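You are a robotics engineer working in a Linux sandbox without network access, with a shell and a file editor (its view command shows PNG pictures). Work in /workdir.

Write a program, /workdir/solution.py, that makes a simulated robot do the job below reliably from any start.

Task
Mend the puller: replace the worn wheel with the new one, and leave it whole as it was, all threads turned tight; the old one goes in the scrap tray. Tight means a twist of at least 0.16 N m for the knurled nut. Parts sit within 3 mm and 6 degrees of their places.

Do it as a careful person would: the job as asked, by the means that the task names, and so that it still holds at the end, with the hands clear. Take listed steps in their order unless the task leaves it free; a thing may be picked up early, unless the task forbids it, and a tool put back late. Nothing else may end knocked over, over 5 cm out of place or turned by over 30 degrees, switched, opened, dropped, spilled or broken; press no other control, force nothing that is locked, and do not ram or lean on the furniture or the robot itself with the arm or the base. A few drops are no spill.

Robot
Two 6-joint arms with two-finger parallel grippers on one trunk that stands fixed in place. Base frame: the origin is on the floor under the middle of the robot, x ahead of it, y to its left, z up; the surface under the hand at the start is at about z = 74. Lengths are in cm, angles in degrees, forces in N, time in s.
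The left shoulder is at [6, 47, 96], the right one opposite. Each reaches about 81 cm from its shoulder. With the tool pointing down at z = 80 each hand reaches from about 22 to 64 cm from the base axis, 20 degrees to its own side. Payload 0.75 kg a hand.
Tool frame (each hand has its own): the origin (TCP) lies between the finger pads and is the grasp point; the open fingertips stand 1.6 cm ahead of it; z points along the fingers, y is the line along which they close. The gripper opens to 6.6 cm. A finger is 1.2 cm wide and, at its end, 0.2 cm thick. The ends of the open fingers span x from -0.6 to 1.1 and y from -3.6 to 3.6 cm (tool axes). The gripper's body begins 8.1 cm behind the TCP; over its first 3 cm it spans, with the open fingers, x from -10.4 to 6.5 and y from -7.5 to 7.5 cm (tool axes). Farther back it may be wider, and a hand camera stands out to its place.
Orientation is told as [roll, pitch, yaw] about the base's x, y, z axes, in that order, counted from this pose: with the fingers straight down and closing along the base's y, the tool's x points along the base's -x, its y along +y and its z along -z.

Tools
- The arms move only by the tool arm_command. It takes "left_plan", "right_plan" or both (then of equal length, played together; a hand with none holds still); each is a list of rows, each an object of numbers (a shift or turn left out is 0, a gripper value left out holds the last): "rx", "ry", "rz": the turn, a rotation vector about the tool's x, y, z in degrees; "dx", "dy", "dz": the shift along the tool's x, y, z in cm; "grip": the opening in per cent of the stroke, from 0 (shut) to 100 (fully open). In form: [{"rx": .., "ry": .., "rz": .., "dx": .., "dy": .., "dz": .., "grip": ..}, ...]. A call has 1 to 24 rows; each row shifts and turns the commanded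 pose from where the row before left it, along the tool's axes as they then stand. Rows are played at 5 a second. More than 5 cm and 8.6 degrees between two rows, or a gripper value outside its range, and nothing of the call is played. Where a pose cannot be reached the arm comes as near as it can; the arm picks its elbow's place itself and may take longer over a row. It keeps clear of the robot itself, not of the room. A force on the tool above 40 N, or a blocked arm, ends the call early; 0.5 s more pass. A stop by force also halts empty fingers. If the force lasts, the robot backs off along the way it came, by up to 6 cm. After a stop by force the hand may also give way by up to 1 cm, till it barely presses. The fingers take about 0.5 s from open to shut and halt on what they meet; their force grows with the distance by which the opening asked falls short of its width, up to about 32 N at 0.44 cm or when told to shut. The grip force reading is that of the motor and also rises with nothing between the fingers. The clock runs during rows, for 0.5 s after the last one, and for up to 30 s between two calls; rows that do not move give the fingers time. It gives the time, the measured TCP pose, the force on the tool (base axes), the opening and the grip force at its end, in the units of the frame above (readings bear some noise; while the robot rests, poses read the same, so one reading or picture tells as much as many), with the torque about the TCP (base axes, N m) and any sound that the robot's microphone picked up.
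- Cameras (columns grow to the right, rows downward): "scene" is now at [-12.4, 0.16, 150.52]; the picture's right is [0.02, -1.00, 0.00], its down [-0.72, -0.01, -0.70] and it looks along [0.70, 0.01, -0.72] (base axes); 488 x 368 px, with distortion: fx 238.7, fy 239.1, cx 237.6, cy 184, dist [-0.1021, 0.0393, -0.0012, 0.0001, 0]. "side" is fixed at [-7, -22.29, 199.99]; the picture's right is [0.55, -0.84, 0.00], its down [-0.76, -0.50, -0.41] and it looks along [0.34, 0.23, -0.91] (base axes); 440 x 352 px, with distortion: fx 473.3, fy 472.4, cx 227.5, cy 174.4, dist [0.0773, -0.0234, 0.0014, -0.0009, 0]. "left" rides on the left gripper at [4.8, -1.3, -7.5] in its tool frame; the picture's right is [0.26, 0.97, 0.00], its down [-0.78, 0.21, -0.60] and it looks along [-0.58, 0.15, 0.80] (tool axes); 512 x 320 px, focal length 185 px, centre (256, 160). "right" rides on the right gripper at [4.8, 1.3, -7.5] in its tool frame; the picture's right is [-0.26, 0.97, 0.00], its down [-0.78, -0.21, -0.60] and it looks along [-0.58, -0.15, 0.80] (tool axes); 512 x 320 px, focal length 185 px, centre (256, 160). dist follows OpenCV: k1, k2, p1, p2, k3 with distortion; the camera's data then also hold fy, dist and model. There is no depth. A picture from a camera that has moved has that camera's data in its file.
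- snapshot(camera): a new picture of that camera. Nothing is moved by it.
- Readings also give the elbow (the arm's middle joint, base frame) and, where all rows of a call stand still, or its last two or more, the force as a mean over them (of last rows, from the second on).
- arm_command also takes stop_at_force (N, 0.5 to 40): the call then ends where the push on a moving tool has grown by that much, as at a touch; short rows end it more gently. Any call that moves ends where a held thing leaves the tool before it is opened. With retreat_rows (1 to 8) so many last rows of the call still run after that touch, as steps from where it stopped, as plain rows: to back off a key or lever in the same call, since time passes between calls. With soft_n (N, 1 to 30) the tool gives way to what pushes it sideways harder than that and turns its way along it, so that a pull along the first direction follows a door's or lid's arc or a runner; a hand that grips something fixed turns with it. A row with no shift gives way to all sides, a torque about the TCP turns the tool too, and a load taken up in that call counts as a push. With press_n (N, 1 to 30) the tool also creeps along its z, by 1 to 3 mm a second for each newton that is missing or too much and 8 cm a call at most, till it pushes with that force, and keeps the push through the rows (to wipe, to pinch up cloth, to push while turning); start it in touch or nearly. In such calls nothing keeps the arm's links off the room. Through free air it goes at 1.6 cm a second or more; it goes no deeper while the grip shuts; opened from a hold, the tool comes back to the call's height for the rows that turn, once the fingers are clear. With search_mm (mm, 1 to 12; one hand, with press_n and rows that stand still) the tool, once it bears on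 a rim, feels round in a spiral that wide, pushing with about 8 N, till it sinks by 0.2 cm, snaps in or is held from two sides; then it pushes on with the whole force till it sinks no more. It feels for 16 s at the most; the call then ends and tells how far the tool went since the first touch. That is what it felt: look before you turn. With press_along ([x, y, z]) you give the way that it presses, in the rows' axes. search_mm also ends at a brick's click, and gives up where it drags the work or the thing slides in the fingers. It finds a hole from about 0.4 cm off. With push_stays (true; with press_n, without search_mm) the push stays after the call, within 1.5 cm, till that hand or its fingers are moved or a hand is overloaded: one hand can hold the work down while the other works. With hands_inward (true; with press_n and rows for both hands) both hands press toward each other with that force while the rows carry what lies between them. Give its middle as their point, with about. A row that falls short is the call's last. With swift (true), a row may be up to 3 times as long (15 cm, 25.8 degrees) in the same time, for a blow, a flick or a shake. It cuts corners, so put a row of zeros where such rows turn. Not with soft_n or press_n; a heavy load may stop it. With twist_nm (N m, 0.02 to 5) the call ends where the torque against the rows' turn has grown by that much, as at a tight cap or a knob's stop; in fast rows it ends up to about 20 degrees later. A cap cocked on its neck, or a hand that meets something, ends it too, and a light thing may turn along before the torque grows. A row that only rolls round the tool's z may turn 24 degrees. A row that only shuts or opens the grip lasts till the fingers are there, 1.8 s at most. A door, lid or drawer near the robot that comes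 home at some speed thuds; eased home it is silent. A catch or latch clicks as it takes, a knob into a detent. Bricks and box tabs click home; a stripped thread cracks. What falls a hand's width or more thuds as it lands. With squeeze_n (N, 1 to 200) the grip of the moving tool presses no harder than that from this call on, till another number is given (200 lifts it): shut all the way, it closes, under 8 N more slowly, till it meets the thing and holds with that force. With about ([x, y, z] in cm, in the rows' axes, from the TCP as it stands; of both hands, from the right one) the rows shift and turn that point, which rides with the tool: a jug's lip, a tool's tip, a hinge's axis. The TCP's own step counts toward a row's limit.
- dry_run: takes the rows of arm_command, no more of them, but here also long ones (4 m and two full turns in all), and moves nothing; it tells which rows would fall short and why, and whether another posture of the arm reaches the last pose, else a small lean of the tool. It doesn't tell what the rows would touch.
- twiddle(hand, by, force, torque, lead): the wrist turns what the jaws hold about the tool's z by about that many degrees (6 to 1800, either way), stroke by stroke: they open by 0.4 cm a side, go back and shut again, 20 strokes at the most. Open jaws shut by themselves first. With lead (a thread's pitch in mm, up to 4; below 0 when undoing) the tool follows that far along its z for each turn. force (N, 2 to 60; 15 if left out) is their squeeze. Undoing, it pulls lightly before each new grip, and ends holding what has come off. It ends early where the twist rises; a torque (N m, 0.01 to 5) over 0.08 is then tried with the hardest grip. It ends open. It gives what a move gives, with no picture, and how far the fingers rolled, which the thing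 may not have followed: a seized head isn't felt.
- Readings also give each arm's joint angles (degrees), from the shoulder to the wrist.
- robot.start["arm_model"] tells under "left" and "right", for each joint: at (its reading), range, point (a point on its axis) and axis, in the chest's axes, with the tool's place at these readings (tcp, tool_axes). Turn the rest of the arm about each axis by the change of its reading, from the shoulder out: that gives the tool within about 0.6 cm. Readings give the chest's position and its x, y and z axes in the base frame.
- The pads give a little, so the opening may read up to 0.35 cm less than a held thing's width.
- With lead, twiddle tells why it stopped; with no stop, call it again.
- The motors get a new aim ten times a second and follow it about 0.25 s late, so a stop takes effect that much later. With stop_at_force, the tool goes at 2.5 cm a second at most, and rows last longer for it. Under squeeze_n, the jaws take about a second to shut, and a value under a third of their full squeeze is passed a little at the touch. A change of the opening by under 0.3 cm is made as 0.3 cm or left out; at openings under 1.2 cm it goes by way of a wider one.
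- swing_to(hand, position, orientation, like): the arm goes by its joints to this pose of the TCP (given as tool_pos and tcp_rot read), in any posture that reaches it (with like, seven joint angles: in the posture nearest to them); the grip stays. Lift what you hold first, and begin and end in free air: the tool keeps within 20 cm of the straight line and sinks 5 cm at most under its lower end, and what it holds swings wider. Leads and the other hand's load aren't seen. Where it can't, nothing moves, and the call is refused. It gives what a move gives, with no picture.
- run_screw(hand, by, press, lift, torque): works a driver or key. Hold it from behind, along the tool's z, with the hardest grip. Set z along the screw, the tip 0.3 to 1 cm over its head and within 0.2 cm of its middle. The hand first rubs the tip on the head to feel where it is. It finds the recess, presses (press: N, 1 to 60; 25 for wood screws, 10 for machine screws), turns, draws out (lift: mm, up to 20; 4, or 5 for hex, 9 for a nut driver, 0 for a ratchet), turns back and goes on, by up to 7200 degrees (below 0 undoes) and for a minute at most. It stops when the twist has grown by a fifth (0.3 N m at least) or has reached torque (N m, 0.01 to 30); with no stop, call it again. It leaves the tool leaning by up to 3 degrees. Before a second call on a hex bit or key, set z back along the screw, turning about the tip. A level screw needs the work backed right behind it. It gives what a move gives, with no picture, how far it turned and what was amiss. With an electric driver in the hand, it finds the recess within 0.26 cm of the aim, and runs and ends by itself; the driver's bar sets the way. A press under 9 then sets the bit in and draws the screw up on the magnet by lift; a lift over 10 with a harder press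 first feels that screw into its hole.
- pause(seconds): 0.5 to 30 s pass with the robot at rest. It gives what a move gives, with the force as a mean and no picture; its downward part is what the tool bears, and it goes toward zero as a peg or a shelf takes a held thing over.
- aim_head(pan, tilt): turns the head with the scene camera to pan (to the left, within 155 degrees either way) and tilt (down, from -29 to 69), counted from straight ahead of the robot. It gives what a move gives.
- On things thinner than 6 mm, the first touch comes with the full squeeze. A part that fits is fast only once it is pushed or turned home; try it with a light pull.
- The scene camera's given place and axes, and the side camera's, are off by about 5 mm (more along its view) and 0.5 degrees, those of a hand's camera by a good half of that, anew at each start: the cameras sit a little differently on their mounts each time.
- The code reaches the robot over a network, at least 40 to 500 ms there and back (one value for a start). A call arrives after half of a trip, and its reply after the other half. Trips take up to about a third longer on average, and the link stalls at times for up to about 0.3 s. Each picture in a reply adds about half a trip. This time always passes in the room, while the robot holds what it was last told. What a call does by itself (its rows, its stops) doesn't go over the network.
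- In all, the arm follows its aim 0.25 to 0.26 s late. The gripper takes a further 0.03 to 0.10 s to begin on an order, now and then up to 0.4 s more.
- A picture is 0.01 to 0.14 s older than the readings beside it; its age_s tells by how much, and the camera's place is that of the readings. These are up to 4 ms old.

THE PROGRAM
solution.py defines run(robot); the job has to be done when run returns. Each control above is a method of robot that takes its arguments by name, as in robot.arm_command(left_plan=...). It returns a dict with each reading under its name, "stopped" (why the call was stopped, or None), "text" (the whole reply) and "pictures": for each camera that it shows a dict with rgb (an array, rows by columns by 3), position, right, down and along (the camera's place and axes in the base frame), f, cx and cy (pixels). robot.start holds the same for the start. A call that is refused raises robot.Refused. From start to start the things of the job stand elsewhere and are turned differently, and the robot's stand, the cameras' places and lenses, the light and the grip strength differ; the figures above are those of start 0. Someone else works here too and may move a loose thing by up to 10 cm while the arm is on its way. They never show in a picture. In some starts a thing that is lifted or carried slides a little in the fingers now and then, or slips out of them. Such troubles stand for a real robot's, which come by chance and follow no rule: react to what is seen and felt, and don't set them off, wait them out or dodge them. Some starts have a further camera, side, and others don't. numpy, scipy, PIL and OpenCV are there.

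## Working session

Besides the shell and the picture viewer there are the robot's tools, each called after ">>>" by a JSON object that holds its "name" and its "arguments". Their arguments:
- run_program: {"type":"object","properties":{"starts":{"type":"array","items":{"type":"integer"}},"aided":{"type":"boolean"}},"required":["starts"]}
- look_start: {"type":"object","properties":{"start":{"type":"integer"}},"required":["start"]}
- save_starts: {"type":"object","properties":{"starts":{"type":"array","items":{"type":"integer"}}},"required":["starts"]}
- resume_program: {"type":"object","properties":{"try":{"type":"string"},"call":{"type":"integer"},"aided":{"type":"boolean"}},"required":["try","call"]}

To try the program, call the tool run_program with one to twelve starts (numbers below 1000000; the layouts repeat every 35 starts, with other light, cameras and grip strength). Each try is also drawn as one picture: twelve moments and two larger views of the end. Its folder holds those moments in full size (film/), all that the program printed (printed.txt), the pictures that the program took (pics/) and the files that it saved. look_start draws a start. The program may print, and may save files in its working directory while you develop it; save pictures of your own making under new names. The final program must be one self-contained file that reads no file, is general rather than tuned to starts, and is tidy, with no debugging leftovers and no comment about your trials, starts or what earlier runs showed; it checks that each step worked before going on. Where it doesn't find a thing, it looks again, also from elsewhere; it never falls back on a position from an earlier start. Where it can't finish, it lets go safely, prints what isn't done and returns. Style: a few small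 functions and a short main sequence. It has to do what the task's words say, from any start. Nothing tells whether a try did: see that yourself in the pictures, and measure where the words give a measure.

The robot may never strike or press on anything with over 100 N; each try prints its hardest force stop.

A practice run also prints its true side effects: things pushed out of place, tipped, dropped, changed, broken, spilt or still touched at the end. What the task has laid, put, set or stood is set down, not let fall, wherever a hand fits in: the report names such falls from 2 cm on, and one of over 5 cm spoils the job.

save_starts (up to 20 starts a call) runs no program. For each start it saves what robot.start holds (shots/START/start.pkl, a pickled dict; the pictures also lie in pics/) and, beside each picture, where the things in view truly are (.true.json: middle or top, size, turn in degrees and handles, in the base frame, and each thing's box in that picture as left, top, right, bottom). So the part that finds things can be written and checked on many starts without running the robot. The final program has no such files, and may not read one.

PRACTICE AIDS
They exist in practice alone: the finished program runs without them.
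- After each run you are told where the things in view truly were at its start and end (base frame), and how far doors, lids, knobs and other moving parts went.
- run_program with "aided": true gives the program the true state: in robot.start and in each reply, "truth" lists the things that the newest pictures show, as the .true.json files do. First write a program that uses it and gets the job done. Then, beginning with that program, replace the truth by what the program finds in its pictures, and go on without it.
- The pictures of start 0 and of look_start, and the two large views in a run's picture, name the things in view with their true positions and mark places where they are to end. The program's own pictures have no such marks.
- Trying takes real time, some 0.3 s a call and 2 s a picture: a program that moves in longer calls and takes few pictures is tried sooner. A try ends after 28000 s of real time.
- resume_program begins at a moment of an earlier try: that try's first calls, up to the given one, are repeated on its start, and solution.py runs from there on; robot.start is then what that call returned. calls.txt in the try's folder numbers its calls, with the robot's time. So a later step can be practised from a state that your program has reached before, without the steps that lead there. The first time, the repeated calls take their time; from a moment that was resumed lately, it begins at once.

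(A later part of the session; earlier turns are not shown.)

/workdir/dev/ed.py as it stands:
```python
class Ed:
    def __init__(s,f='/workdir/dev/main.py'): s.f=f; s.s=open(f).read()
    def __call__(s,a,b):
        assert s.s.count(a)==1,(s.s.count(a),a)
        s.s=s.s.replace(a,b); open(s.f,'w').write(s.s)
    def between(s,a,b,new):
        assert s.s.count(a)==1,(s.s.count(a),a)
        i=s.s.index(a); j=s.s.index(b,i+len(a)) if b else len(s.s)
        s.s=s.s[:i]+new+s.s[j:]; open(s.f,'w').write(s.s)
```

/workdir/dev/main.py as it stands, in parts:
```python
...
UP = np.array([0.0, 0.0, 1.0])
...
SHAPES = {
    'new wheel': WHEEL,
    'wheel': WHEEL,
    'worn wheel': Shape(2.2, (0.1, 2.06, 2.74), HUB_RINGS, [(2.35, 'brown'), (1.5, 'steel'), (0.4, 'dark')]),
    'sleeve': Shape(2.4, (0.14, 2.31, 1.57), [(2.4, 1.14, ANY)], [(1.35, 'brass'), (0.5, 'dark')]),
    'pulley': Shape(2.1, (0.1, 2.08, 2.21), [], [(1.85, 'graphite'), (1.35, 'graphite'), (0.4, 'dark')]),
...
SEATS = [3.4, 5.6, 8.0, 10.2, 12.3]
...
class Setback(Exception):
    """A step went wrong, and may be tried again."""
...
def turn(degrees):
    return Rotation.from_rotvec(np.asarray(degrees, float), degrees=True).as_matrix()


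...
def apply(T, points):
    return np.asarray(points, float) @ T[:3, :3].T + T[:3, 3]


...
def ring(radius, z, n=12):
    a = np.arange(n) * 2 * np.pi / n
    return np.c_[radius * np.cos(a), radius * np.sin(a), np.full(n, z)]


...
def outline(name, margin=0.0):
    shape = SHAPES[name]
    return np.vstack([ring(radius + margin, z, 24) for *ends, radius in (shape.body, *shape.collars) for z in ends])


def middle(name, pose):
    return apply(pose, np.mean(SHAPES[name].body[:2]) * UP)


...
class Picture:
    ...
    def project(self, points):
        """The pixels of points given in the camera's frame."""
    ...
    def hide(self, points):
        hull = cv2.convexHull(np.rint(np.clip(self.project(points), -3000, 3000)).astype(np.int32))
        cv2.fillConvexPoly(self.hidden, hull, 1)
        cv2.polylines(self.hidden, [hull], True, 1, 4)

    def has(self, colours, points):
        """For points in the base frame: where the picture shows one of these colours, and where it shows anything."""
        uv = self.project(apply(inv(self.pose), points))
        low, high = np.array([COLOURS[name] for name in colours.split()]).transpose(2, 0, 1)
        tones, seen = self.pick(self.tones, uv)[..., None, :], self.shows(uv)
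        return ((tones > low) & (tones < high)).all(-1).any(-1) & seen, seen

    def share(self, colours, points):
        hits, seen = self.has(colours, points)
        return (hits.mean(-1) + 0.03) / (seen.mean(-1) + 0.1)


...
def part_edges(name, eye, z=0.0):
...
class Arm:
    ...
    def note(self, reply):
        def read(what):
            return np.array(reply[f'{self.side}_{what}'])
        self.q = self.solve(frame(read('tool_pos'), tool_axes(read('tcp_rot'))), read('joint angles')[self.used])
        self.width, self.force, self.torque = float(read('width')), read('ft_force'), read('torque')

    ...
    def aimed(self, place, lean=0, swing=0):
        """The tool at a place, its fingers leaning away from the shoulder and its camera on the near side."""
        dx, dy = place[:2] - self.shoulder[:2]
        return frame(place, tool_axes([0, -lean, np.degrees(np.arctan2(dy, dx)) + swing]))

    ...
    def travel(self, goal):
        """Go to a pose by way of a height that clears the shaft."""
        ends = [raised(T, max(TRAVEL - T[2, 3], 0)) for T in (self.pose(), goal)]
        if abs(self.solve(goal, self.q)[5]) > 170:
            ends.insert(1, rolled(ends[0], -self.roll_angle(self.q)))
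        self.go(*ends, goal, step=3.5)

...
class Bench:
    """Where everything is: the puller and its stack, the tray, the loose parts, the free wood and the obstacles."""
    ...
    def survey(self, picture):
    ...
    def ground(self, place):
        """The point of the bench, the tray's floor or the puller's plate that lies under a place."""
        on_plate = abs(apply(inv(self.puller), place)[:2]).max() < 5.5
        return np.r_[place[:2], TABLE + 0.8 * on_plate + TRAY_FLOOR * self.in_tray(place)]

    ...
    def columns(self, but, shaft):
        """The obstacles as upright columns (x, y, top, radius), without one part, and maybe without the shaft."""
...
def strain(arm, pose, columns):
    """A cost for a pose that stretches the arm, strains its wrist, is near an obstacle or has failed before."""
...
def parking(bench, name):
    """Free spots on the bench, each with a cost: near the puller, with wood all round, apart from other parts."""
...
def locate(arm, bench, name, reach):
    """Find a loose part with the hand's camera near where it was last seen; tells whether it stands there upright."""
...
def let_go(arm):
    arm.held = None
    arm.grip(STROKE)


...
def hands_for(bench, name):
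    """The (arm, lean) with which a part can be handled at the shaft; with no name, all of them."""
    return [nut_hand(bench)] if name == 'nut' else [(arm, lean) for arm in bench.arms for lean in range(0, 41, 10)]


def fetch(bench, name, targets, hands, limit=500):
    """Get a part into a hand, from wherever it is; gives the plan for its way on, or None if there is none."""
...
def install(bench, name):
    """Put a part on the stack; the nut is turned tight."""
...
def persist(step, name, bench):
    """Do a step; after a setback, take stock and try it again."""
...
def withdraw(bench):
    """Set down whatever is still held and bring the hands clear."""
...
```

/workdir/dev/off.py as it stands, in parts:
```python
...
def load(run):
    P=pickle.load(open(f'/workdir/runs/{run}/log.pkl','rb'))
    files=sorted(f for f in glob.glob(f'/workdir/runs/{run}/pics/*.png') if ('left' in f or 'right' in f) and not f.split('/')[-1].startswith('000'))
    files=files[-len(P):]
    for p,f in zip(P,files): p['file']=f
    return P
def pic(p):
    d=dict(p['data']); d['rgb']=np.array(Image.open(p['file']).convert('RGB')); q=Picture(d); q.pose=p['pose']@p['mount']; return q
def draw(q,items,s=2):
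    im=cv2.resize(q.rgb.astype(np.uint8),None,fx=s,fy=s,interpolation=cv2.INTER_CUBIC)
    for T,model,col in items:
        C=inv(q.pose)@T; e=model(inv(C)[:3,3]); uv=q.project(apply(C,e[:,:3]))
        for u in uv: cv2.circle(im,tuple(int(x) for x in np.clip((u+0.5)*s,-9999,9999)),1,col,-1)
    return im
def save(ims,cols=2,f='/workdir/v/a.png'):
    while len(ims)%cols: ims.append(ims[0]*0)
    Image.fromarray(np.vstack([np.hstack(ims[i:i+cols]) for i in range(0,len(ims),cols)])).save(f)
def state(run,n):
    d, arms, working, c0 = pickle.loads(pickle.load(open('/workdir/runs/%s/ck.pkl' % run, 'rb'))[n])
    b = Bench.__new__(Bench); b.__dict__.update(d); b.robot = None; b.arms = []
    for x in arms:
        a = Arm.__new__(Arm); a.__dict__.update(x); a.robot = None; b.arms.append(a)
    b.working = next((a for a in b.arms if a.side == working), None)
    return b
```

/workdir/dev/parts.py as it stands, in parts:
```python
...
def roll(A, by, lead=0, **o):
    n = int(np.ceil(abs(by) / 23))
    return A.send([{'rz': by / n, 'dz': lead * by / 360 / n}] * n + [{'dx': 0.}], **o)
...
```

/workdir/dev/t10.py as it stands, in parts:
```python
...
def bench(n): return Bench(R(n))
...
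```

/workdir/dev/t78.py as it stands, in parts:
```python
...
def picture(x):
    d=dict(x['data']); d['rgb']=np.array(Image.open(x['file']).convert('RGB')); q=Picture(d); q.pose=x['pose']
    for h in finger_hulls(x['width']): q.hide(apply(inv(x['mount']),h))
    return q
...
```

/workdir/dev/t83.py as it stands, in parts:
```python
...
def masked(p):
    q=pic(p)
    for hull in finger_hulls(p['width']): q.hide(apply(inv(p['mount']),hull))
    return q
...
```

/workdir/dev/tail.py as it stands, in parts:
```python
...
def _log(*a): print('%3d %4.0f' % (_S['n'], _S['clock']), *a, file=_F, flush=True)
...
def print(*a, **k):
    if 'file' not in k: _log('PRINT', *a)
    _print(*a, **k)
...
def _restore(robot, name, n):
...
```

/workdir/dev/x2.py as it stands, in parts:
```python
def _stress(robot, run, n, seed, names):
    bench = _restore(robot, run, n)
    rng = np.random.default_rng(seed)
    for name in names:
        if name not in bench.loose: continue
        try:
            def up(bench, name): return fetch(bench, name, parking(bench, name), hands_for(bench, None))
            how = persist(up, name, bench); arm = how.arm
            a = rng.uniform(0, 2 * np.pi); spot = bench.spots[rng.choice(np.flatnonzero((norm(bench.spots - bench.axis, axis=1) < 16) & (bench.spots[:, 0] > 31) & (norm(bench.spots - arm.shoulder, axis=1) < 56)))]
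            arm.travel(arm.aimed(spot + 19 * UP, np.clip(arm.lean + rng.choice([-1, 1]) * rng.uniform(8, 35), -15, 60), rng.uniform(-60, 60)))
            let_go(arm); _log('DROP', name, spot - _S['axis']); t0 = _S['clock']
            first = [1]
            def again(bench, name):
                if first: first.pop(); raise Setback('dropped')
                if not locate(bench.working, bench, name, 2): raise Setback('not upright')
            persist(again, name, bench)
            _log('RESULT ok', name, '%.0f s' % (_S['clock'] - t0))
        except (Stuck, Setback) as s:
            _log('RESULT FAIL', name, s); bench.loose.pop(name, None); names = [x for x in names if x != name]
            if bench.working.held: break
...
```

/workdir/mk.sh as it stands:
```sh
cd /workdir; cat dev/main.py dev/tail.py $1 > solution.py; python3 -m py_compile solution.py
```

```bash
cd /workdir/dev; sed -i 's/^    known+=.*$//' t85.py; python3 t85.py; cat > t86.py <<'EOF'
from off import *
G=pickle.load(open('t85.pkl','rb'))
def sc(c): return c['share']-0.04*c['on_side']
def ok(c): return c['seen']>0.5 and c['bg']<0.4 and c['own']>(0.42 if c['on_side'] else 0.2) and c['sur'][1]>0.35
T=[];F=[]
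for k,cs in G.items():
    t=[c for c in cs if c['true']<1.5]; f=[c for c in cs if c['true']>3 and ok(c)]
    if t and not any(map(ok,t)): T.append(max(t,key=sc))
    if f: F.append(max(f,key=sc))
print(len(T),len(F))
def crop(c):
    P={p['n']:p for p in load(c['run'])}; q=pic(P[c['n']])
    im=draw(q,[(c['pose'],lambda e:part_edges(c['name'],e),(0,255,0))],2)
    u=(q.project(apply(inv(q.pose),c['m']))*2).astype(int)
    im=cv2.copyMakeBorder(im,200,200,200,200,cv2.BORDER_CONSTANT); x,y=np.clip(u,0,(1023,639))+200
    o=im[y-70:y+70,x-70:x+70].copy()
    cv2.putText(o,'%s%s %.2f %s'%(c['name'][:3],'S' if c['on_side'] else '',c['share'],c['run'][:3]),(2,12),0,0.4,(255,255,0),1)
    cv2.putText(o,'%.2f %.2f %.2f %.2f'%(c['own'],c['bg'],c['seen'],c['sur'][1]),(2,134),0,0.38,(255,255,0),1)
    return o
F.sort(key=lambda c:-sc(c))
save([crop(c) for c in F[:70]+T],10)
EOF
python3 t86.py
```

```text
1 51
```

View /workdir/v/a.png

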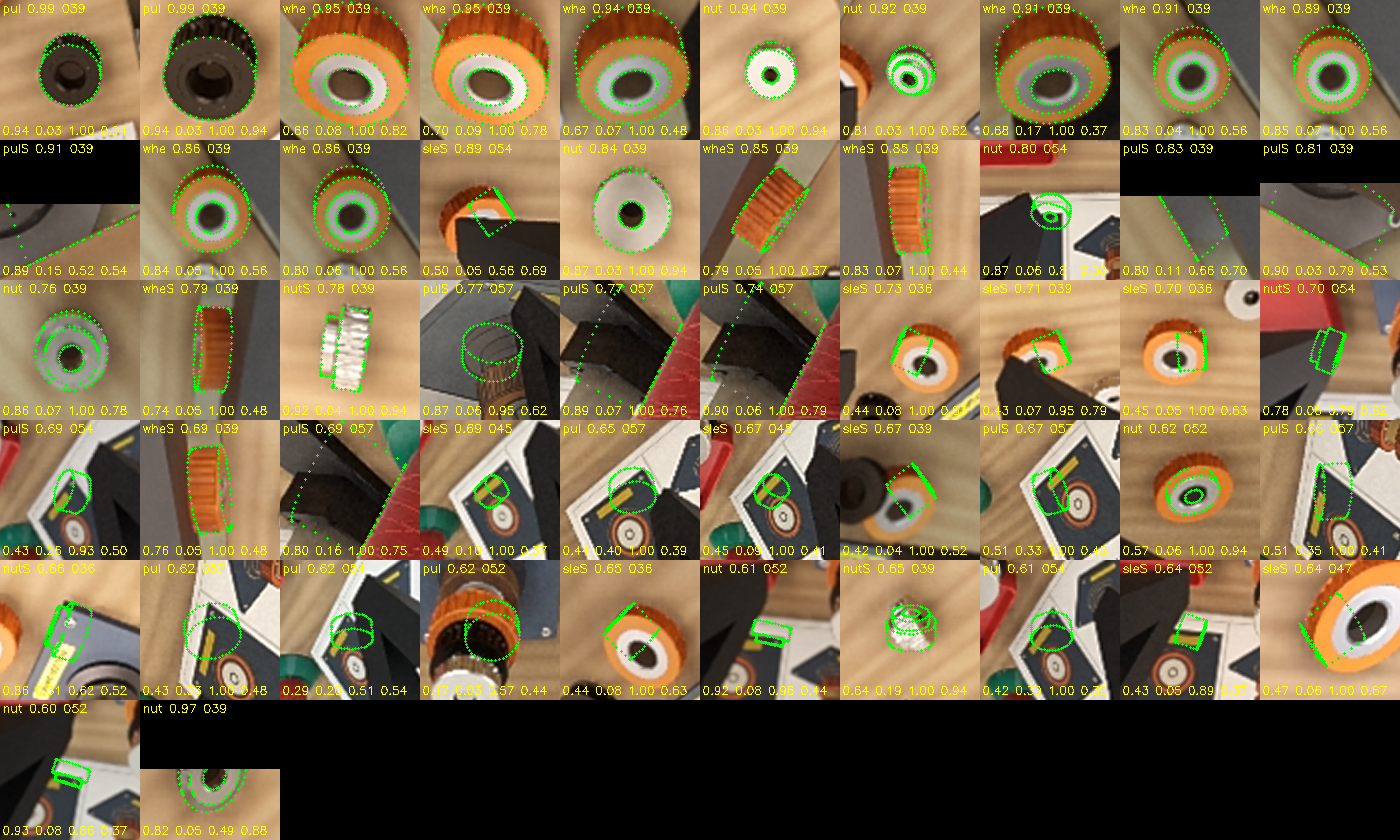

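```bash
cd /workdir/dev; cat > e11.py <<'EOF'
from ed import Ed
e=Ed()
e("""TIP, THREAD_START, PITCH = 14.05, 13.4, 0.175
""","""LABEL = np.array([(-5.14, -3.17, 0.8), (-3.89, -3.17, 0.8), (-3.89, 3.17, 0.8), (-5.14, 3.17, 0.8)])
TIP, THREAD_START, PITCH = 14.05, 13.4, 0.175
""")
e("""    label = np.array([(-5.14, -3.17, 0.8), (-3.89, -3.17, 0.8), (-3.89, 3.17, 0.8), (-5.14, 3.17, 0.8)])
    for a, b, n in zip(label, np.roll(label, -1, 0), (3, 14, 3, 14)):
""","""    for a, b, n in zip(LABEL, np.roll(LABEL, -1, 0), (3, 14, 3, 14)):
""")
e("""        other = ndimage.binary_opening(seen & on_top & ~wood, iterations=2)
""","""        self.foreign = cells[ndimage.binary_erosion(seen & ~wood)]
        other = ndimage.binary_opening(seen & on_top & ~wood, iterations=2)
""")
e("""    def in_tray(self, place):
""","""    def mask_puller(self, picture):
        \"\"\"Hide the puller's stack, shaft and label, which a lost part could be mistaken for.\"\"\"
        for hull in (np.vstack([ring(3.3, 0.8), ring(2.9, SEATS[len(self.stack)])]),
                     np.vstack([ring(1.4, SEATS[0]), ring(1.2, TIP)]), LABEL):
            picture.hide(apply(inv(picture.pose) @ self.puller, hull))

    def plausible(self, picture, name, pose):
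        \"\"\"Tells whether the colours in and round a fitted outline are those of that part at rest on the bench.

        Where the chart has no free wood, the picture has to show it all round the part.
        \"\"\"
        shape, centre = SHAPES[name], middle(name, pose)
        inside = np.vstack([centre + f * (apply(pose, outline(name)) - centre) for f in (0.55, 0.8)])
        filled = picture.has(' '.join(colour for _, colour in shape.face[:-1]) + ' black', inside)[0].mean()
        free = picture.share('wood red plate', centre + ring(shape.body[2] + 2.5, 0, 24))
        uncharted = (norm(self.foreign - self.ground(centre), axis=1) < 0.5).any()
        return filled > 0.5 and free > (0.85 if uncharted else 0.35)

    def in_tray(self, place):
""")
e("""            if share > (0.55 if within == 2 else 0.65):
""","""            if share > 0.55 if within == 2 else share > 0.65 and bench.plausible(picture, name, pose):
""")
e("""    best, best_share = None, 0.6
    for on_side in (False, True):
""","""    best, best_share = None, 0.6
    bench.mask_puller(picture)
    for on_side in (False, True):
""")
e("""            if share - 0.04 * on_side > best_share:
""","""            if share - 0.04 * on_side > best_share and bench.plausible(picture, name, pose):
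""")
EOF
python3 e11.py; cat > t87.py <<'EOF'
from off import *
from t83 import masked
import os
R=pickle.load(open('t83.pkl','rb'))
from collections import defaultdict
G=defaultdict(list)
def sc(c): return c['share']-0.04*c['on_side']
for c in R:
    if sc(c)>0.6: G[(c['run'],c['n'],c['name'])].append(c)
def scene(run):
    st=run.split('start')[1]
    for r in [run]+[x.split('/')[-1] for x in sorted(glob.glob('/workdir/runs/*_start'+st))[::-1]]:
        f='/workdir/runs/%s/pics/001_scene'%r
        if os.path.exists(f+'.png'):
            d=json.load(open(f+'.json')); d['rgb']=np.array(Image.open(f+'.png').convert('RGB')); return Picture(d)
def foreign(run):
    b=Bench.__new__(Bench); b.loose={}; b.stack=['worn wheel', 'sleeve', 'wheel', 'pulley', 'nut']
    assert b.survey(scene(run)); return b.foreign
if __name__=='__main__':
  cache={}
  for (run,n,name),cs in G.items():
    if run not in cache: cache={run:({p['n']:p for p in load(run)},foreign(run))}
    q=masked(cache[run][0][n]); b=state(run,n); b.foreign=cache[run][1]; b.stack=b.stack[:4]
    b.mask_puller(q)
    for c in cs:
        pose=c['pose']; shape,centre=SHAPES[name],c['m']
        inside = np.vstack([centre + f * (apply(pose, outline(name)) - centre) for f in (0.55, 0.8)])
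        c['own']=q.has(' '.join(colour for _, colour in shape.face[:-1]) + ' black', inside)[0].mean()
        c['own2']=q.has(' '.join(colour for _, colour in shape.face), inside)[0].mean()
        c['free']=q.share('wood red plate', centre + ring(shape.body[2] + 2.5, 0, 24))
        c['unch']=(norm(b.foreign - b.ground(centre), axis=1) < 0.5).any()
        c['ok']=b.plausible(q,name,pose)
  pickle.dump(G,open('t85.pkl','wb'))
EOF
time python3 t87.py
cat > t86.py <<'EOF'
from off import *
G=pickle.load(open('t85.pkl','rb'))
def sc(c): return c['share']-0.04*c['on_side']
def ok(c): return c['ok']
T=[];F=[];A=[]
for k,cs in G.items():
    t=[c for c in cs if c['true']<1.5]; f=[c for c in cs if c['true']>3 and ok(c)]
    if t: A.append(max(t,key=sc))
    if t and not any(map(ok,t)): T.append(max(t,key=sc))
    if f: F.append(max(f,key=sc))
print(len(T),len(F))
for name in ('pulley','nut','sleeve','wheel'):
    for side in (False,True):
        l=[c for c in A if c['name']==name and c['on_side']==side]
        if l: print(name,'side' if side else 'face',len(l),*[(k,np.percentile([float(c[k]) for c in l],[0,10,50,90,100])) for k in ('own','own2','free','unch')])
def crop(c):
    P={p['n']:p for p in load(c['run'])}; q=pic(P[c['n']])
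    im=draw(q,[(c['pose'],lambda e:part_edges(c['name'],e),(0,255,0))],2)
    u=(q.project(apply(inv(q.pose),c['m']))*2).astype(int)
    im=cv2.copyMakeBorder(im,200,200,200,200,cv2.BORDER_CONSTANT); x,y=np.clip(u,0,(1023,639))+200
    o=im[y-70:y+70,x-70:x+70].copy()
    cv2.putText(o,'%s%s %.2f %s'%(c['name'][:3],'S' if c['on_side'] else '',c['share'],c['run'][:3]),(2,12),0,0.4,(255,255,0) if c['ok'] else (255,0,255),1)
    cv2.putText(o,'%.2f %.2f %.2f %d'%(c['own'],c['own2'],c['free'],c['unch']),(2,134),0,0.38,(255,255,0),1)
    return o
F.sort(key=lambda c:-sc(c))
save([crop(c) for c in F[:70]+T],10)
EOF
python3 t86.py
```

```text
8 41
pulley face 48 ('own', array([0.67, 0.91, 1.  , 1.  , 1.  ])) ('own2', array([0.67, 0.96, 1.  , 1.  , 1.  ])) ('free', array([0.67, 0.74, 0.86, 0.94, 0.94])) ('unch', array([0., 0., 0., 0., 0.]))
pulley side 8 ('own', array([0.79, 0.79, 0.91, 1.  , 1.  ])) ('own2', array([0.91, 0.96, 1.  , 1.  , 1.  ])) ('free', array([0.52, 0.57, 0.78, 0.94, 0.94])) ('unch', array([0., 0., 0., 0., 0.]))
nut face 26 ('own', array([0.45, 0.89, 0.98, 1.  , 1.  ])) ('own2', array([0.49, 0.94, 1.  , 1.  , 1.  ])) ('free', array([0.6 , 0.62, 0.94, 0.94, 0.94])) ('unch', array([0., 0., 0., 0., 0.]))
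nut side 24 ('own', array([0.45, 0.57, 0.81, 0.89, 0.94])) ('own2', array([0.49, 0.7 , 0.85, 0.9 , 0.94])) ('free', array([0.82, 0.87, 0.94, 0.94, 0.94])) ('unch', array([0., 0., 0., 0., 0.]))
sleeve face 24 ('own', array([0.25, 0.39, 0.67, 0.83, 0.93])) ('own2', array([0.57, 0.68, 0.92, 1.  , 1.  ])) ('free', array([0.52, 0.68, 0.88, 0.94, 0.94])) ('unch', array([0., 0., 0., 0., 0.]))
sleeve side 4 ('own', array([0.64, 0.64, 0.69, 0.77, 0.78])) ('own2', array([0.65, 0.65, 0.73, 0.85, 0.88])) ('free', array([0.9 , 0.91, 0.94, 0.94, 0.94])) ('unch', array([0., 0., 0., 0., 0.]))
wheel face 25 ('own', array([0.7 , 0.78, 0.93, 0.97, 0.99])) ('own2', array([0.7 , 0.84, 0.95, 0.97, 0.99])) ('free', array([0.41, 0.68, 0.78, 0.94, 0.94])) ('unch', array([0., 0., 0., 0., 0.]))
wheel side 2 ('own', array([0.84, 0.85, 0.88, 0.9 , 0.91])) ('own2', array([0.86, 0.87, 0.89, 0.91, 0.92])) ('free', array([0.94, 0.94, 0.94, 0.94, 0.94])) ('unch', array([0., 0., 0., 0., 0.]))
real	1m42.415s
user	1m36.436s
sys	0m4.095s
```

View /workdir/v/a.png

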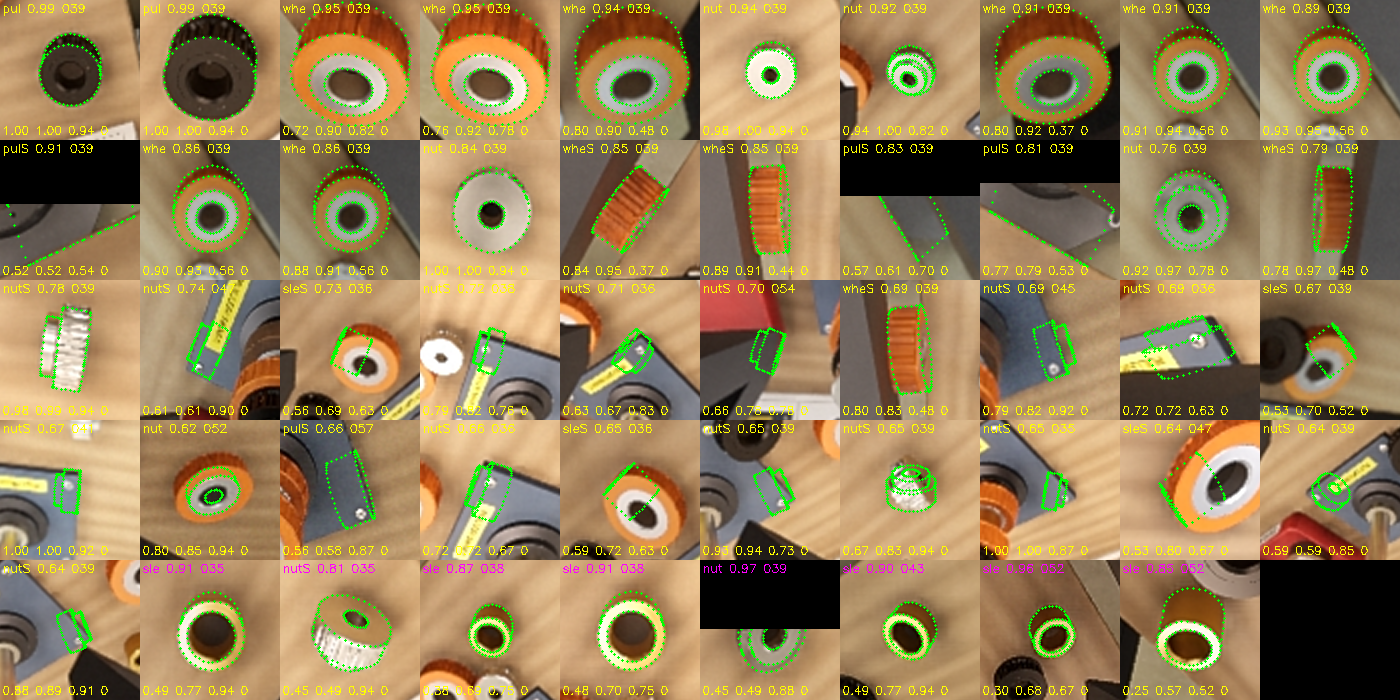

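```bash
cd /workdir/dev; cat > e12.py <<'EOF'
from ed import Ed
e=Ed()
e.between("    def plausible(self, picture, name, pose):","    def in_tray(",'''    def plausible(self, picture, name, pose):
        """Tells whether the colours in and round a fitted outline are those of that part at rest on the bench.

        Where the chart has no free wood, the picture has to show it all round the part.
        """
        shape, centre = SHAPES[name], middle(name, pose)
        if abs(pose[2, 2]) < 0.5 and any(norm((place - centre)[:2]) < SHAPES[other].body[2] + 0.5
                                         for other, place in self.loose.items() if other != name):
            return False
        inside = np.vstack([centre + f * (apply(pose, outline(name)) - centre) for f in (0.55, 0.8)])
        own = picture.has(' '.join(colour for _, colour in shape.face), inside)[0] & ~picture.has('plate', inside)[0]
        free = picture.share('wood red plate', centre + ring(shape.body[2] + 2.5, 0, 24))
        uncharted = (norm(self.foreign - self.ground(centre), axis=1) < 0.5).any()
        return own.mean() > 0.45 and free > (0.85 if uncharted else 0.35)

''')
EOF
python3 e12.py
sed -i "s/c\['own'\]=q.has(.*/c['own']=(q.has(' '.join(colour for _, colour in shape.face), inside)[0] \& ~q.has('plate',inside)[0]).mean()/" t87.py; python3 t87.py; python3 t86.py
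```

```text
0 26
pulley face 48 ('own', array([0.67, 0.96, 1.  , 1.  , 1.  ])) ('own2', array([0.67, 0.96, 1.  , 1.  , 1.  ])) ('free', array([0.67, 0.74, 0.86, 0.94, 0.94])) ('unch', array([0., 0., 0., 0., 0.]))
pulley side 8 ('own', array([0.91, 0.96, 1.  , 1.  , 1.  ])) ('own2', array([0.91, 0.96, 1.  , 1.  , 1.  ])) ('free', array([0.52, 0.57, 0.78, 0.94, 0.94])) ('unch', array([0., 0., 0., 0., 0.]))
nut face 26 ('own', array([0.49, 0.94, 1.  , 1.  , 1.  ])) ('own2', array([0.49, 0.94, 1.  , 1.  , 1.  ])) ('free', array([0.6 , 0.62, 0.94, 0.94, 0.94])) ('unch', array([0., 0., 0., 0., 0.]))
nut side 24 ('own', array([0.49, 0.7 , 0.85, 0.9 , 0.94])) ('own2', array([0.49, 0.7 , 0.85, 0.9 , 0.94])) ('free', array([0.82, 0.87, 0.94, 0.94, 0.94])) ('unch', array([0., 0., 0., 0., 0.]))
sleeve face 24 ('own', array([0.57, 0.68, 0.92, 1.  , 1.  ])) ('own2', array([0.57, 0.68, 0.92, 1.  , 1.  ])) ('free', array([0.52, 0.68, 0.88, 0.94, 0.94])) ('unch', array([0., 0., 0., 0., 0.]))
sleeve side 4 ('own', array([0.65, 0.65, 0.73, 0.85, 0.88])) ('own2', array([0.65, 0.65, 0.73, 0.85, 0.88])) ('free', array([0.9 , 0.91, 0.94, 0.94, 0.94])) ('unch', array([0., 0., 0., 0., 0.]))
wheel face 25 ('own', array([0.7 , 0.84, 0.95, 0.97, 0.99])) ('own2', array([0.7 , 0.84, 0.95, 0.97, 0.99])) ('free', array([0.41, 0.68, 0.78, 0.94, 0.94])) ('unch', array([0., 0., 0., 0., 0.]))
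wheel side 2 ('own', array([0.86, 0.87, 0.89, 0.91, 0.92])) ('own2', array([0.86, 0.87, 0.89, 0.91, 0.92])) ('free', array([0.94, 0.94, 0.94, 0.94, 0.94])) ('unch', array([0., 0., 0., 0., 0.]))
```

View /workdir/v/a.png

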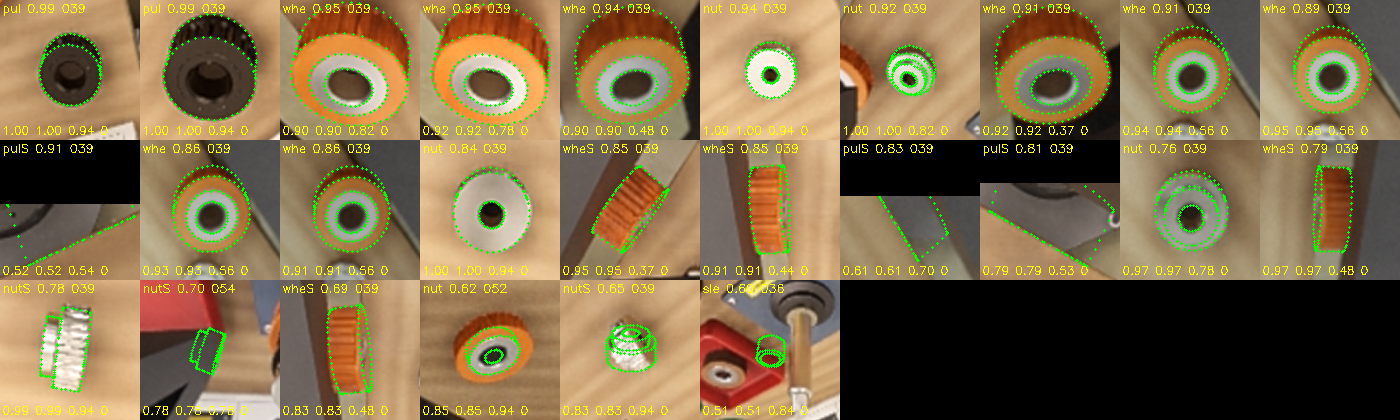

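```bash
cd /workdir/dev; python3 -c "
from t87 import *
np.save('/workdir/dev/foreign150.npy',foreign('056_start150'))"
cat > x1.py <<'EOF'
def _run(robot):
    bench = _restore(robot, '056_start150', 254)
    bench.foreign = np.load('/workdir/dev/foreign150.npy')
    arm = bench.working
    arm.held = None
    arm.note(robot.start)
    first = [1]
    def step(bench, name):
        if first: first.pop(); raise Setback('dropped')
        install(bench, name)
    try:
        persist(step, 'pulley', bench)
    except Stuck as s:
        print('Stuck', s)
    withdraw(bench)
EOF
cd ..; sh mk.sh dev/x1.py
```

```text
(no output)
```

>>> {"name": "resume_program", "arguments": {"try": "055_start150", "call": 248, "aided": true}}

```text
start 150: the program ran to its end; ended at 516 s after 47 calls; force stops 0; side effects: puller pulley on the floor; picture: runs/058_start150/film.png
truly, at the start (base frame, cm): wheel middle [28.1, 17.2, 75.1], turned -82.0 degrees; spacer sleeve middle [33.9, 27.6, 80.8], turned -45.0 degrees; wheel middle [33.9, 27.6, 83.1], turned -45.0 degrees; toothed pulley middle [33.9, 27.6, 85.2], turned -45.0 degrees; knurled nut middle [33.9, 27.6, 87.3], turned -45.0 degrees; worn wheel middle [33.9, 27.6, 78.5], turned -45.0 degrees; scrap tray top [45.4, 17.5, 74.4], turned -45.0 degrees; binding thread cone middle [47.9, -0.5, 82.4], turned 5.0 degrees; puller leaflet middle [54.3, 46.2, 87.3], turned -40.0 degrees; binding thread cone middle [56.7, 8.3, 82.4], turned 55.0 degrees; scrap tray middle [45.4, 17.5, 75.5], turned -45.0 degrees; door lever middle [28.5, 79.6, 102.1], turned to -0.0 degrees (shut 0.0, open 40.0)
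truly, at the end (base frame, cm): wheel middle [34.0, 27.6, 78.5], turned 8.0 degrees; spacer sleeve middle [34.0, 27.5, 80.8], turned -135.0 degrees; wheel middle [34.0, 27.6, 83.1], turned -50.0 degrees; toothed pulley middle [27.7, 62.3, 1.0], turned -134.0 degrees; knurled nut middle [34.0, 9.0, 75.0], turned 66.0 degrees; worn wheel middle [45.2, 18.5, 75.5], turned 74.0 degrees; scrap tray top [45.3, 17.6, 74.4], turned -45.0 degrees; puller leaflet middle [54.3, 46.2, 87.3], turned -40.0 degrees; scrap tray middle [45.3, 17.6, 75.5], turned -45.0 degrees
truly, parts that move: door lever turns from 0 (shut) to 40 (open) degrees: -0 at the start, -0 to -0 on the way, -0 at the end
Setback: dropped.
Stuck the pulley is not to be found
```

```bash
cd /workdir/dev; python3 - <<'EOF'
s=open('x2.py').read()
s=s[:s.index('def _run')].replace("    rng =","    if not hasattr(bench, 'foreign'): bench.foreign = np.load('/workdir/dev/foreign150.npy')\n    rng =")
s=s.replace("bench.spots[:, 0] > 31","bench.spots[:, 0] > 29").replace("axis=1) < 16)","axis=1) < 22)")
open('x4.py','w').write(s+"""def _run(robot):
    _stress(robot, '056_start150', 174, 4, ['sleeve', 'nut', 'pulley', 'wheel', 'sleeve', 'nut', 'pulley', 'sleeve', 'nut', 'pulley', 'wheel', 'sleeve'])
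""")
EOF
cd ..; sh mk.sh dev/x4.py
```

```text
(no output)
```

>>> {"name": "resume_program", "arguments": {"try": "056_start150", "call": 174, "aided": true}}

```text
start 150: the program ran to its end; ended at 331 s after 9 calls; force stops 0; side effects: puller spacer is still touched; picture: runs/059_start150/film.png
truly, at the start (base frame, cm): wheel middle [28.1, 17.2, 75.1], turned -82.0 degrees; spacer sleeve middle [33.9, 27.6, 80.8], turned -45.0 degrees; wheel middle [33.9, 27.6, 83.1], turned -45.0 degrees; toothed pulley middle [33.9, 27.6, 85.2], turned -45.0 degrees; knurled nut middle [33.9, 27.6, 87.3], turned -45.0 degrees; worn wheel middle [33.9, 27.6, 78.5], turned -45.0 degrees; scrap tray top [45.4, 17.5, 74.4], turned -45.0 degrees; binding thread cone middle [47.9, -0.5, 82.4], turned 5.0 degrees; puller leaflet middle [54.3, 46.2, 87.3], turned -40.0 degrees; binding thread cone middle [56.7, 8.3, 82.4], turned 55.0 degrees; scrap tray middle [45.4, 17.5, 75.5], turned -45.0 degrees; door lever middle [28.5, 79.6, 102.1], turned to -0.0 degrees (shut 0.0, open 40.0)
truly, at the end (base frame, cm): wheel middle [41.6, 8.1, 75.1], turned -149.0 degrees; spacer sleeve middle [39.0, 21.8, 92.6], turned -108.0 degrees; wheel middle [58.2, 24.7, 75.1], turned 51.0 degrees; toothed pulley middle [31.6, 41.2, 75.0], turned -24.0 degrees; knurled nut middle [33.9, 9.2, 75.0], turned 65.0 degrees; worn wheel middle [45.5, 18.1, 75.5], turned 81.0 degrees; scrap tray top [45.4, 17.5, 74.4], turned -45.0 degrees; scrap tray middle [45.4, 17.5, 75.5], turned -45.0 degrees; binding thread cone middle [56.7, 8.3, 82.4], turned 55.0 degrees; binding thread cone middle [47.9, -0.5, 82.4], turned 5.0 degrees; binding thread cone middle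 [65.5, 17.2, 82.4], turned -45.0 degrees; puller leaflet middle [54.3, 46.2, 87.3], turned -40.0 degrees; square post middle [70.5, 7.3, 86.6], turned -45.0 degrees; square post middle [74.7, 11.5, 86.6], turned -45.0 degrees; post holder middle [72.6, 9.4, 75.6], turned 45.0 degrees
truly, parts that move: door lever turns from 0 (shut) to 40 (open) degrees: -0 at the start, -0 to -0 on the way, -0 at the end
```

```bash
cd /workdir; grep "DROP\|RESULT\|PRINT\|== \(search\|turn_up\)\|discern\|stopped\|Error" runs/059_start150/log.txt | cut -c1-170
```

```text
183  331 RESULT FAIL sleeve the left arm was held up on its way
```

```bash
cd /workdir; cat runs/059_start150/log.txt | cut -c1-220 | tail -32
```

```text
174    0    plan sleeve -> (16.21,left,30,60,[36.62  2.82 74.  ],[36.14  2.96 76.38])
174    0 == pick_up left  sleeve 30 60
175  320    l move [ -1.53 -26.45  11.9 ] miss [ 0.29 -0.13 -0.46] 0.6 F [-0.1  0.   2.6] w 6.57
176  320    TRUE wheel [ 7.7 -1.1  0. ] tilt 0 yaw -149.0; spacer sleeve [ 4.1 -7.6  0. ] tilt 0 yaw -71.0; wheel [24.3 15.5  0. ] tilt 0 yaw 51.0; toothed pulley [-2.3  32.   -0.05] tilt 0 yaw -24.0; knurled nut [0. 0. 
176  320    match 0.89 [37.53  1.45 74.  ]
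176  320    fit_part sleeve -> ([37.75  1.44 74.07],0.91)
176  320    fit_part sleeve -> ([37.68  1.43 73.9 ],0.83)
177  322    l move [  1.64 -27.06   5.84] miss [0.02 0.27 0.09] 0.4 F [-2.5  5.3  2.7] w 6.57
178  322    match 0.86 [37.55  1.64 74.  ]
178  322    fit_part sleeve -> ([37.65  1.62 74.07],0.84)
178  322    fit_part sleeve -> ([37.65  1.61 73.8 ],0.78)
179  324    l move [  2.78 -26.79   3.68] miss [-0.08 -0.02 -0.15] 0.4 F [-2.8  5.9  2. ] w 6.57
180  325    l move [  3.53 -26.74   2.38] miss [-0.02 -0.03  0.03] 0.1 F [-3.   5.8  3.1] w 6.57
181  326    grip 0 3.06 33.3
182  328    l move [  3.54 -26.77   5.41] miss [-0.15  0.38 -0.94] 0.7 F [ 3.1 -6.2 -5.3] w 3.06
183  331    !! ["left hand out of reach, approached as far as the arm can: row 13 (row 13: the arm can't take that pose from this posture; short by 2.8 cm and 5.0 degrees)"]
183  331    l move [ 6. 12. 19.] miss [ -1.5  -17.67   0.89] 32.6 F [ 4.3 -3.6 -2.3] w 3.06
183  331 RESULT FAIL sleeve the left arm was held up on its way
```

```bash
cd /workdir/dev; cat > x4.py <<'EOF'

def _stress(robot, run, n, seed, names):
    bench = _restore(robot, run, n)
    if not hasattr(bench, 'foreign'): bench.foreign = np.load('/workdir/dev/foreign150.npy')
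    rng = np.random.default_rng(seed)
    for name in names:
        if name not in bench.loose: continue
        try:
            def up(bench, name): return fetch(bench, name, parking(bench, name), hands_for(bench, None))
            how = persist(up, name, bench); arm = how.arm
            for _ in range(200):
                spot = bench.axis + rng.uniform(3, 13) * (turn(rng.uniform(0, 360) * UP) @ (1, 0, 0))
                T = arm.aimed(spot + 19.5 * UP, np.clip(arm.lean + rng.uniform(-20, 20), -5, 50), rng.uniform(-40, 40))
                if spot[0] > 29 and norm(bench.foreign - spot, axis=1).min() > 7 and strain(arm, T, bench.columns(name, True)) < 5: break
            arm.travel(T)
            let_go(arm); _log('DROP', name, spot - _S['axis']); t0 = _S['clock']
            first = [1]
            def again(bench, name):
                if first: first.pop(); raise Setback('dropped')
                if not locate(bench.working, bench, name, 2): raise Setback('not upright')
            persist(again, name, bench)
            _log('RESULT ok', name, '%.0f s' % (_S['clock'] - t0))
        except (Stuck, Setback) as s:
            _log('RESULT FAIL', name, s); bench.loose.pop(name, None); names = [x for x in names if x != name]
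            if bench.working.held: break
def _run(robot):
    _stress(robot, '056_start150', 174, 4, ['sleeve', 'nut', 'pulley', 'wheel', 'sleeve', 'nut', 'pulley', 'sleeve', 'nut', 'pulley', 'wheel', 'sleeve'])
EOF
cd ..; sh mk.sh dev/x4.py
```

```text
(no output)
```

>>> {"name": "resume_program", "arguments": {"try": "056_start150", "call": 174, "aided": true}}

```text
start 150: the program ran to its end; ended at 887 s after 290 calls; force stops 0; side effects: puller wheel1 on the floor; puller spacer was dropped, not set down; puller pulley was dropped, not set down; puller nut was dropped, not set down; puller wheel1 was dropped, not set down; picture: runs/060_start150/film.png
truly, at the start (base frame, cm): wheel middle [28.1, 17.2, 75.1], turned -82.0 degrees; spacer sleeve middle [33.9, 27.6, 80.8], turned -45.0 degrees; wheel middle [33.9, 27.6, 83.1], turned -45.0 degrees; toothed pulley middle [33.9, 27.6, 85.2], turned -45.0 degrees; knurled nut middle [33.9, 27.6, 87.3], turned -45.0 degrees; worn wheel middle [33.9, 27.6, 78.5], turned -45.0 degrees; scrap tray top [45.4, 17.5, 74.4], turned -45.0 degrees; binding thread cone middle [47.9, -0.5, 82.4], turned 5.0 degrees; puller leaflet middle [54.3, 46.2, 87.3], turned -40.0 degrees; binding thread cone middle [56.7, 8.3, 82.4], turned 55.0 degrees; scrap tray middle [45.4, 17.5, 75.5], turned -45.0 degrees; door lever middle [28.5, 79.6, 102.1], turned to -0.0 degrees (shut 0.0, open 40.0)
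truly, at the end (base frame, cm): wheel middle [41.6, 8.1, 75.1], turned -149.0 degrees; spacer sleeve middle [44.6, 22.5, 75.6], turned -101.0 degrees; wheel middle [39.5, -0.1, 1.1], turned 30.0 degrees; toothed pulley middle [28.8, 13.6, 75.0], turned 42.0 degrees; knurled nut middle [43.6, 23.1, 77.9], turned 57.0 degrees; worn wheel middle [45.5, 18.1, 75.5], turned 81.0 degrees; scrap tray top [45.4, 17.5, 74.4], turned -45.0 degrees; scrap tray middle [45.4, 17.5, 75.5], turned -45.0 degrees; binding thread cone middle [56.7, 8.3, 82.4], turned 55.0 degrees; binding thread cone middle [47.9, -0.5, 82.4], turned 5.0 degrees; binding thread cone middle [65.5, 17.2, 82.4], turned -45.0 degrees; puller leaflet middle [54.5, 46.4, 87.3], turned -40.0 degrees; square post middle [70.5, 7.3, 86.6], turned -45.0 degrees; square post middle [74.7, 11.5, 86.6], turned -45.0 degrees; post holder middle [72.6, 9.4, 75.6], turned 45.0 degrees
truly, parts that move: door lever turns from 0 (shut) to 40 (open) degrees: -0 at the start, -0 to -0 on the way, -0 at the end
Setback: dropped.
Setback: dropped.
Setback: dropped.
Setback: dropped.
Setback: the sleeve is not where it was.
Setback: dropped.
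Setback: dropped.
Setback: dropped.
```

```bash
cd /workdir; grep "DROP\|RESULT\|PRINT\|== \(search\|turn_up\)\|discern\|stopped\|Error" runs/060_start150/log.txt | cut -c1-170
```

```text
184  332 DROP sleeve [11.45 -5.47  0.  ]
184  332 PRINT Setback: dropped.
192  344 == search  sleeve
194  348    discern sleeve -> None
196  352    discern sleeve -> [44.36 23.25 74.41]
198  356    discern sleeve -> [44.34 23.45 74.4 ]
199  356 RESULT ok sleeve 24 s
209  373 DROP nut [ 9.41 -3.53  0.  ]
209  373 PRINT Setback: dropped.
217  384 == search  nut
219  388    discern nut -> None
221  392    discern nut -> None
223  398    discern nut -> [40.7  30.84 76.61]
225  403    discern nut -> None
227  408    discern nut -> None
229  413    discern nut -> None
231  418    discern nut -> None
233  423    discern nut -> None
235  428    discern nut -> None
237  432    discern nut -> None
239  437    discern nut -> None
241  442    discern nut -> [17.94 42.38 75.82]
243  446    discern nut -> [30.91 21.82 76.6 ]
245  453    discern nut -> None
247  458    discern nut -> None
249  464    discern nut -> None
251  468    discern nut -> None
253  472    discern nut -> [46.33 24.55 74.01]
255  477    discern nut -> None
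257  484    discern nut -> None
257  484 RESULT FAIL nut the nut is not to be found
267  502 DROP pulley [1.07 6.41 0.  ]
267  502 PRINT Setback: dropped.
275  513 == search  pulley
277  517    discern pulley -> [33.67 34.4  77.  ]
279  522    discern pulley -> [34.99 34.23 74.8 ]
280  522 RESULT ok pulley 20 s
290  543 DROP wheel [-3.56 -7.07  0.  ]
290  543 PRINT Setback: dropped.
298  555 == search  wheel
300  558    discern wheel -> [36.25 22.53 76.77]
302  565    discern wheel -> [34.16 22.68 77.52]
302  565 == turn_up  wheel [34.16 22.68 77.52]
315  592 == search  wheel
317  596    discern wheel -> [31.77 10.38 73.99]
319  599    discern wheel -> [31.98 10.4  73.99]
320  599 RESULT ok wheel 56 s
322  605 PRINT Setback: the sleeve is not where it was.
324  607 == search  sleeve
326  610    discern sleeve -> None
328  613    discern sleeve -> None
330  618    discern sleeve -> None
332  623    discern sleeve -> None
334  626    discern sleeve -> None
336  632    discern sleeve -> None
338  636    discern sleeve -> None
340  640    discern sleeve -> None
342  645    discern sleeve -> [45.   23.82 74.16]
344  650    discern sleeve -> None
346  653    discern sleeve -> None
348  657    discern sleeve -> None
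350  662    discern sleeve -> None
352  666    discern sleeve -> None
354  670    discern sleeve -> None
356  675    discern sleeve -> None
358  679    discern sleeve -> None
360  683    discern sleeve -> None
362  688    discern sleeve -> None
362  688 RESULT FAIL sleeve the sleeve is not to be found
372  707 DROP pulley [3.16 5.81 0.  ]
372  707 PRINT Setback: dropped.
380  719 == search  pulley
382  723    discern pulley -> [38.83 43.4  74.03]
384  729    discern pulley -> [38.71 43.61 74.07]
385  729 RESULT ok pulley 22 s
395  747 DROP pulley [-1.15 -3.53  0.  ]
395  747 PRINT Setback: dropped.
403  758 == search  pulley
405  762    discern pulley -> [28.57 14.2  74.03]
407  766    discern pulley -> [29.1  14.24 74.07]
408  766 RESULT ok pulley 19 s
418  783 DROP wheel [-2.38 -3.06  0.  ]
418  783 PRINT Setback: dropped.
426  794 == search  wheel
428  798    discern wheel -> None
430  802    discern wheel -> None
432  807    discern wheel -> [40.89 11.97 76.79]
434  811    discern wheel -> None
436  817    discern wheel -> None
438  823    discern wheel -> None
440  827    discern wheel -> None
442  832    discern wheel -> None
444  837    discern wheel -> None
446  842    discern wheel -> None
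448  846    discern wheel -> None
450  851    discern wheel -> None
452  855    discern wheel -> [37.95 12.11 76.87]
454  860    discern wheel -> None
456  865    discern wheel -> [36.45  9.82 76.83]
458  869    discern wheel -> None
460  876    discern wheel -> None
462  882    discern wheel -> None
464  887    discern wheel -> None
464  887 RESULT FAIL wheel the wheel is not to be found
```

```bash
cd /workdir; cp dev/main.py dev/main_v50.py; sh mk.sh; awk 'length>120' dev/main.py | wc -l
```

```text
0
```

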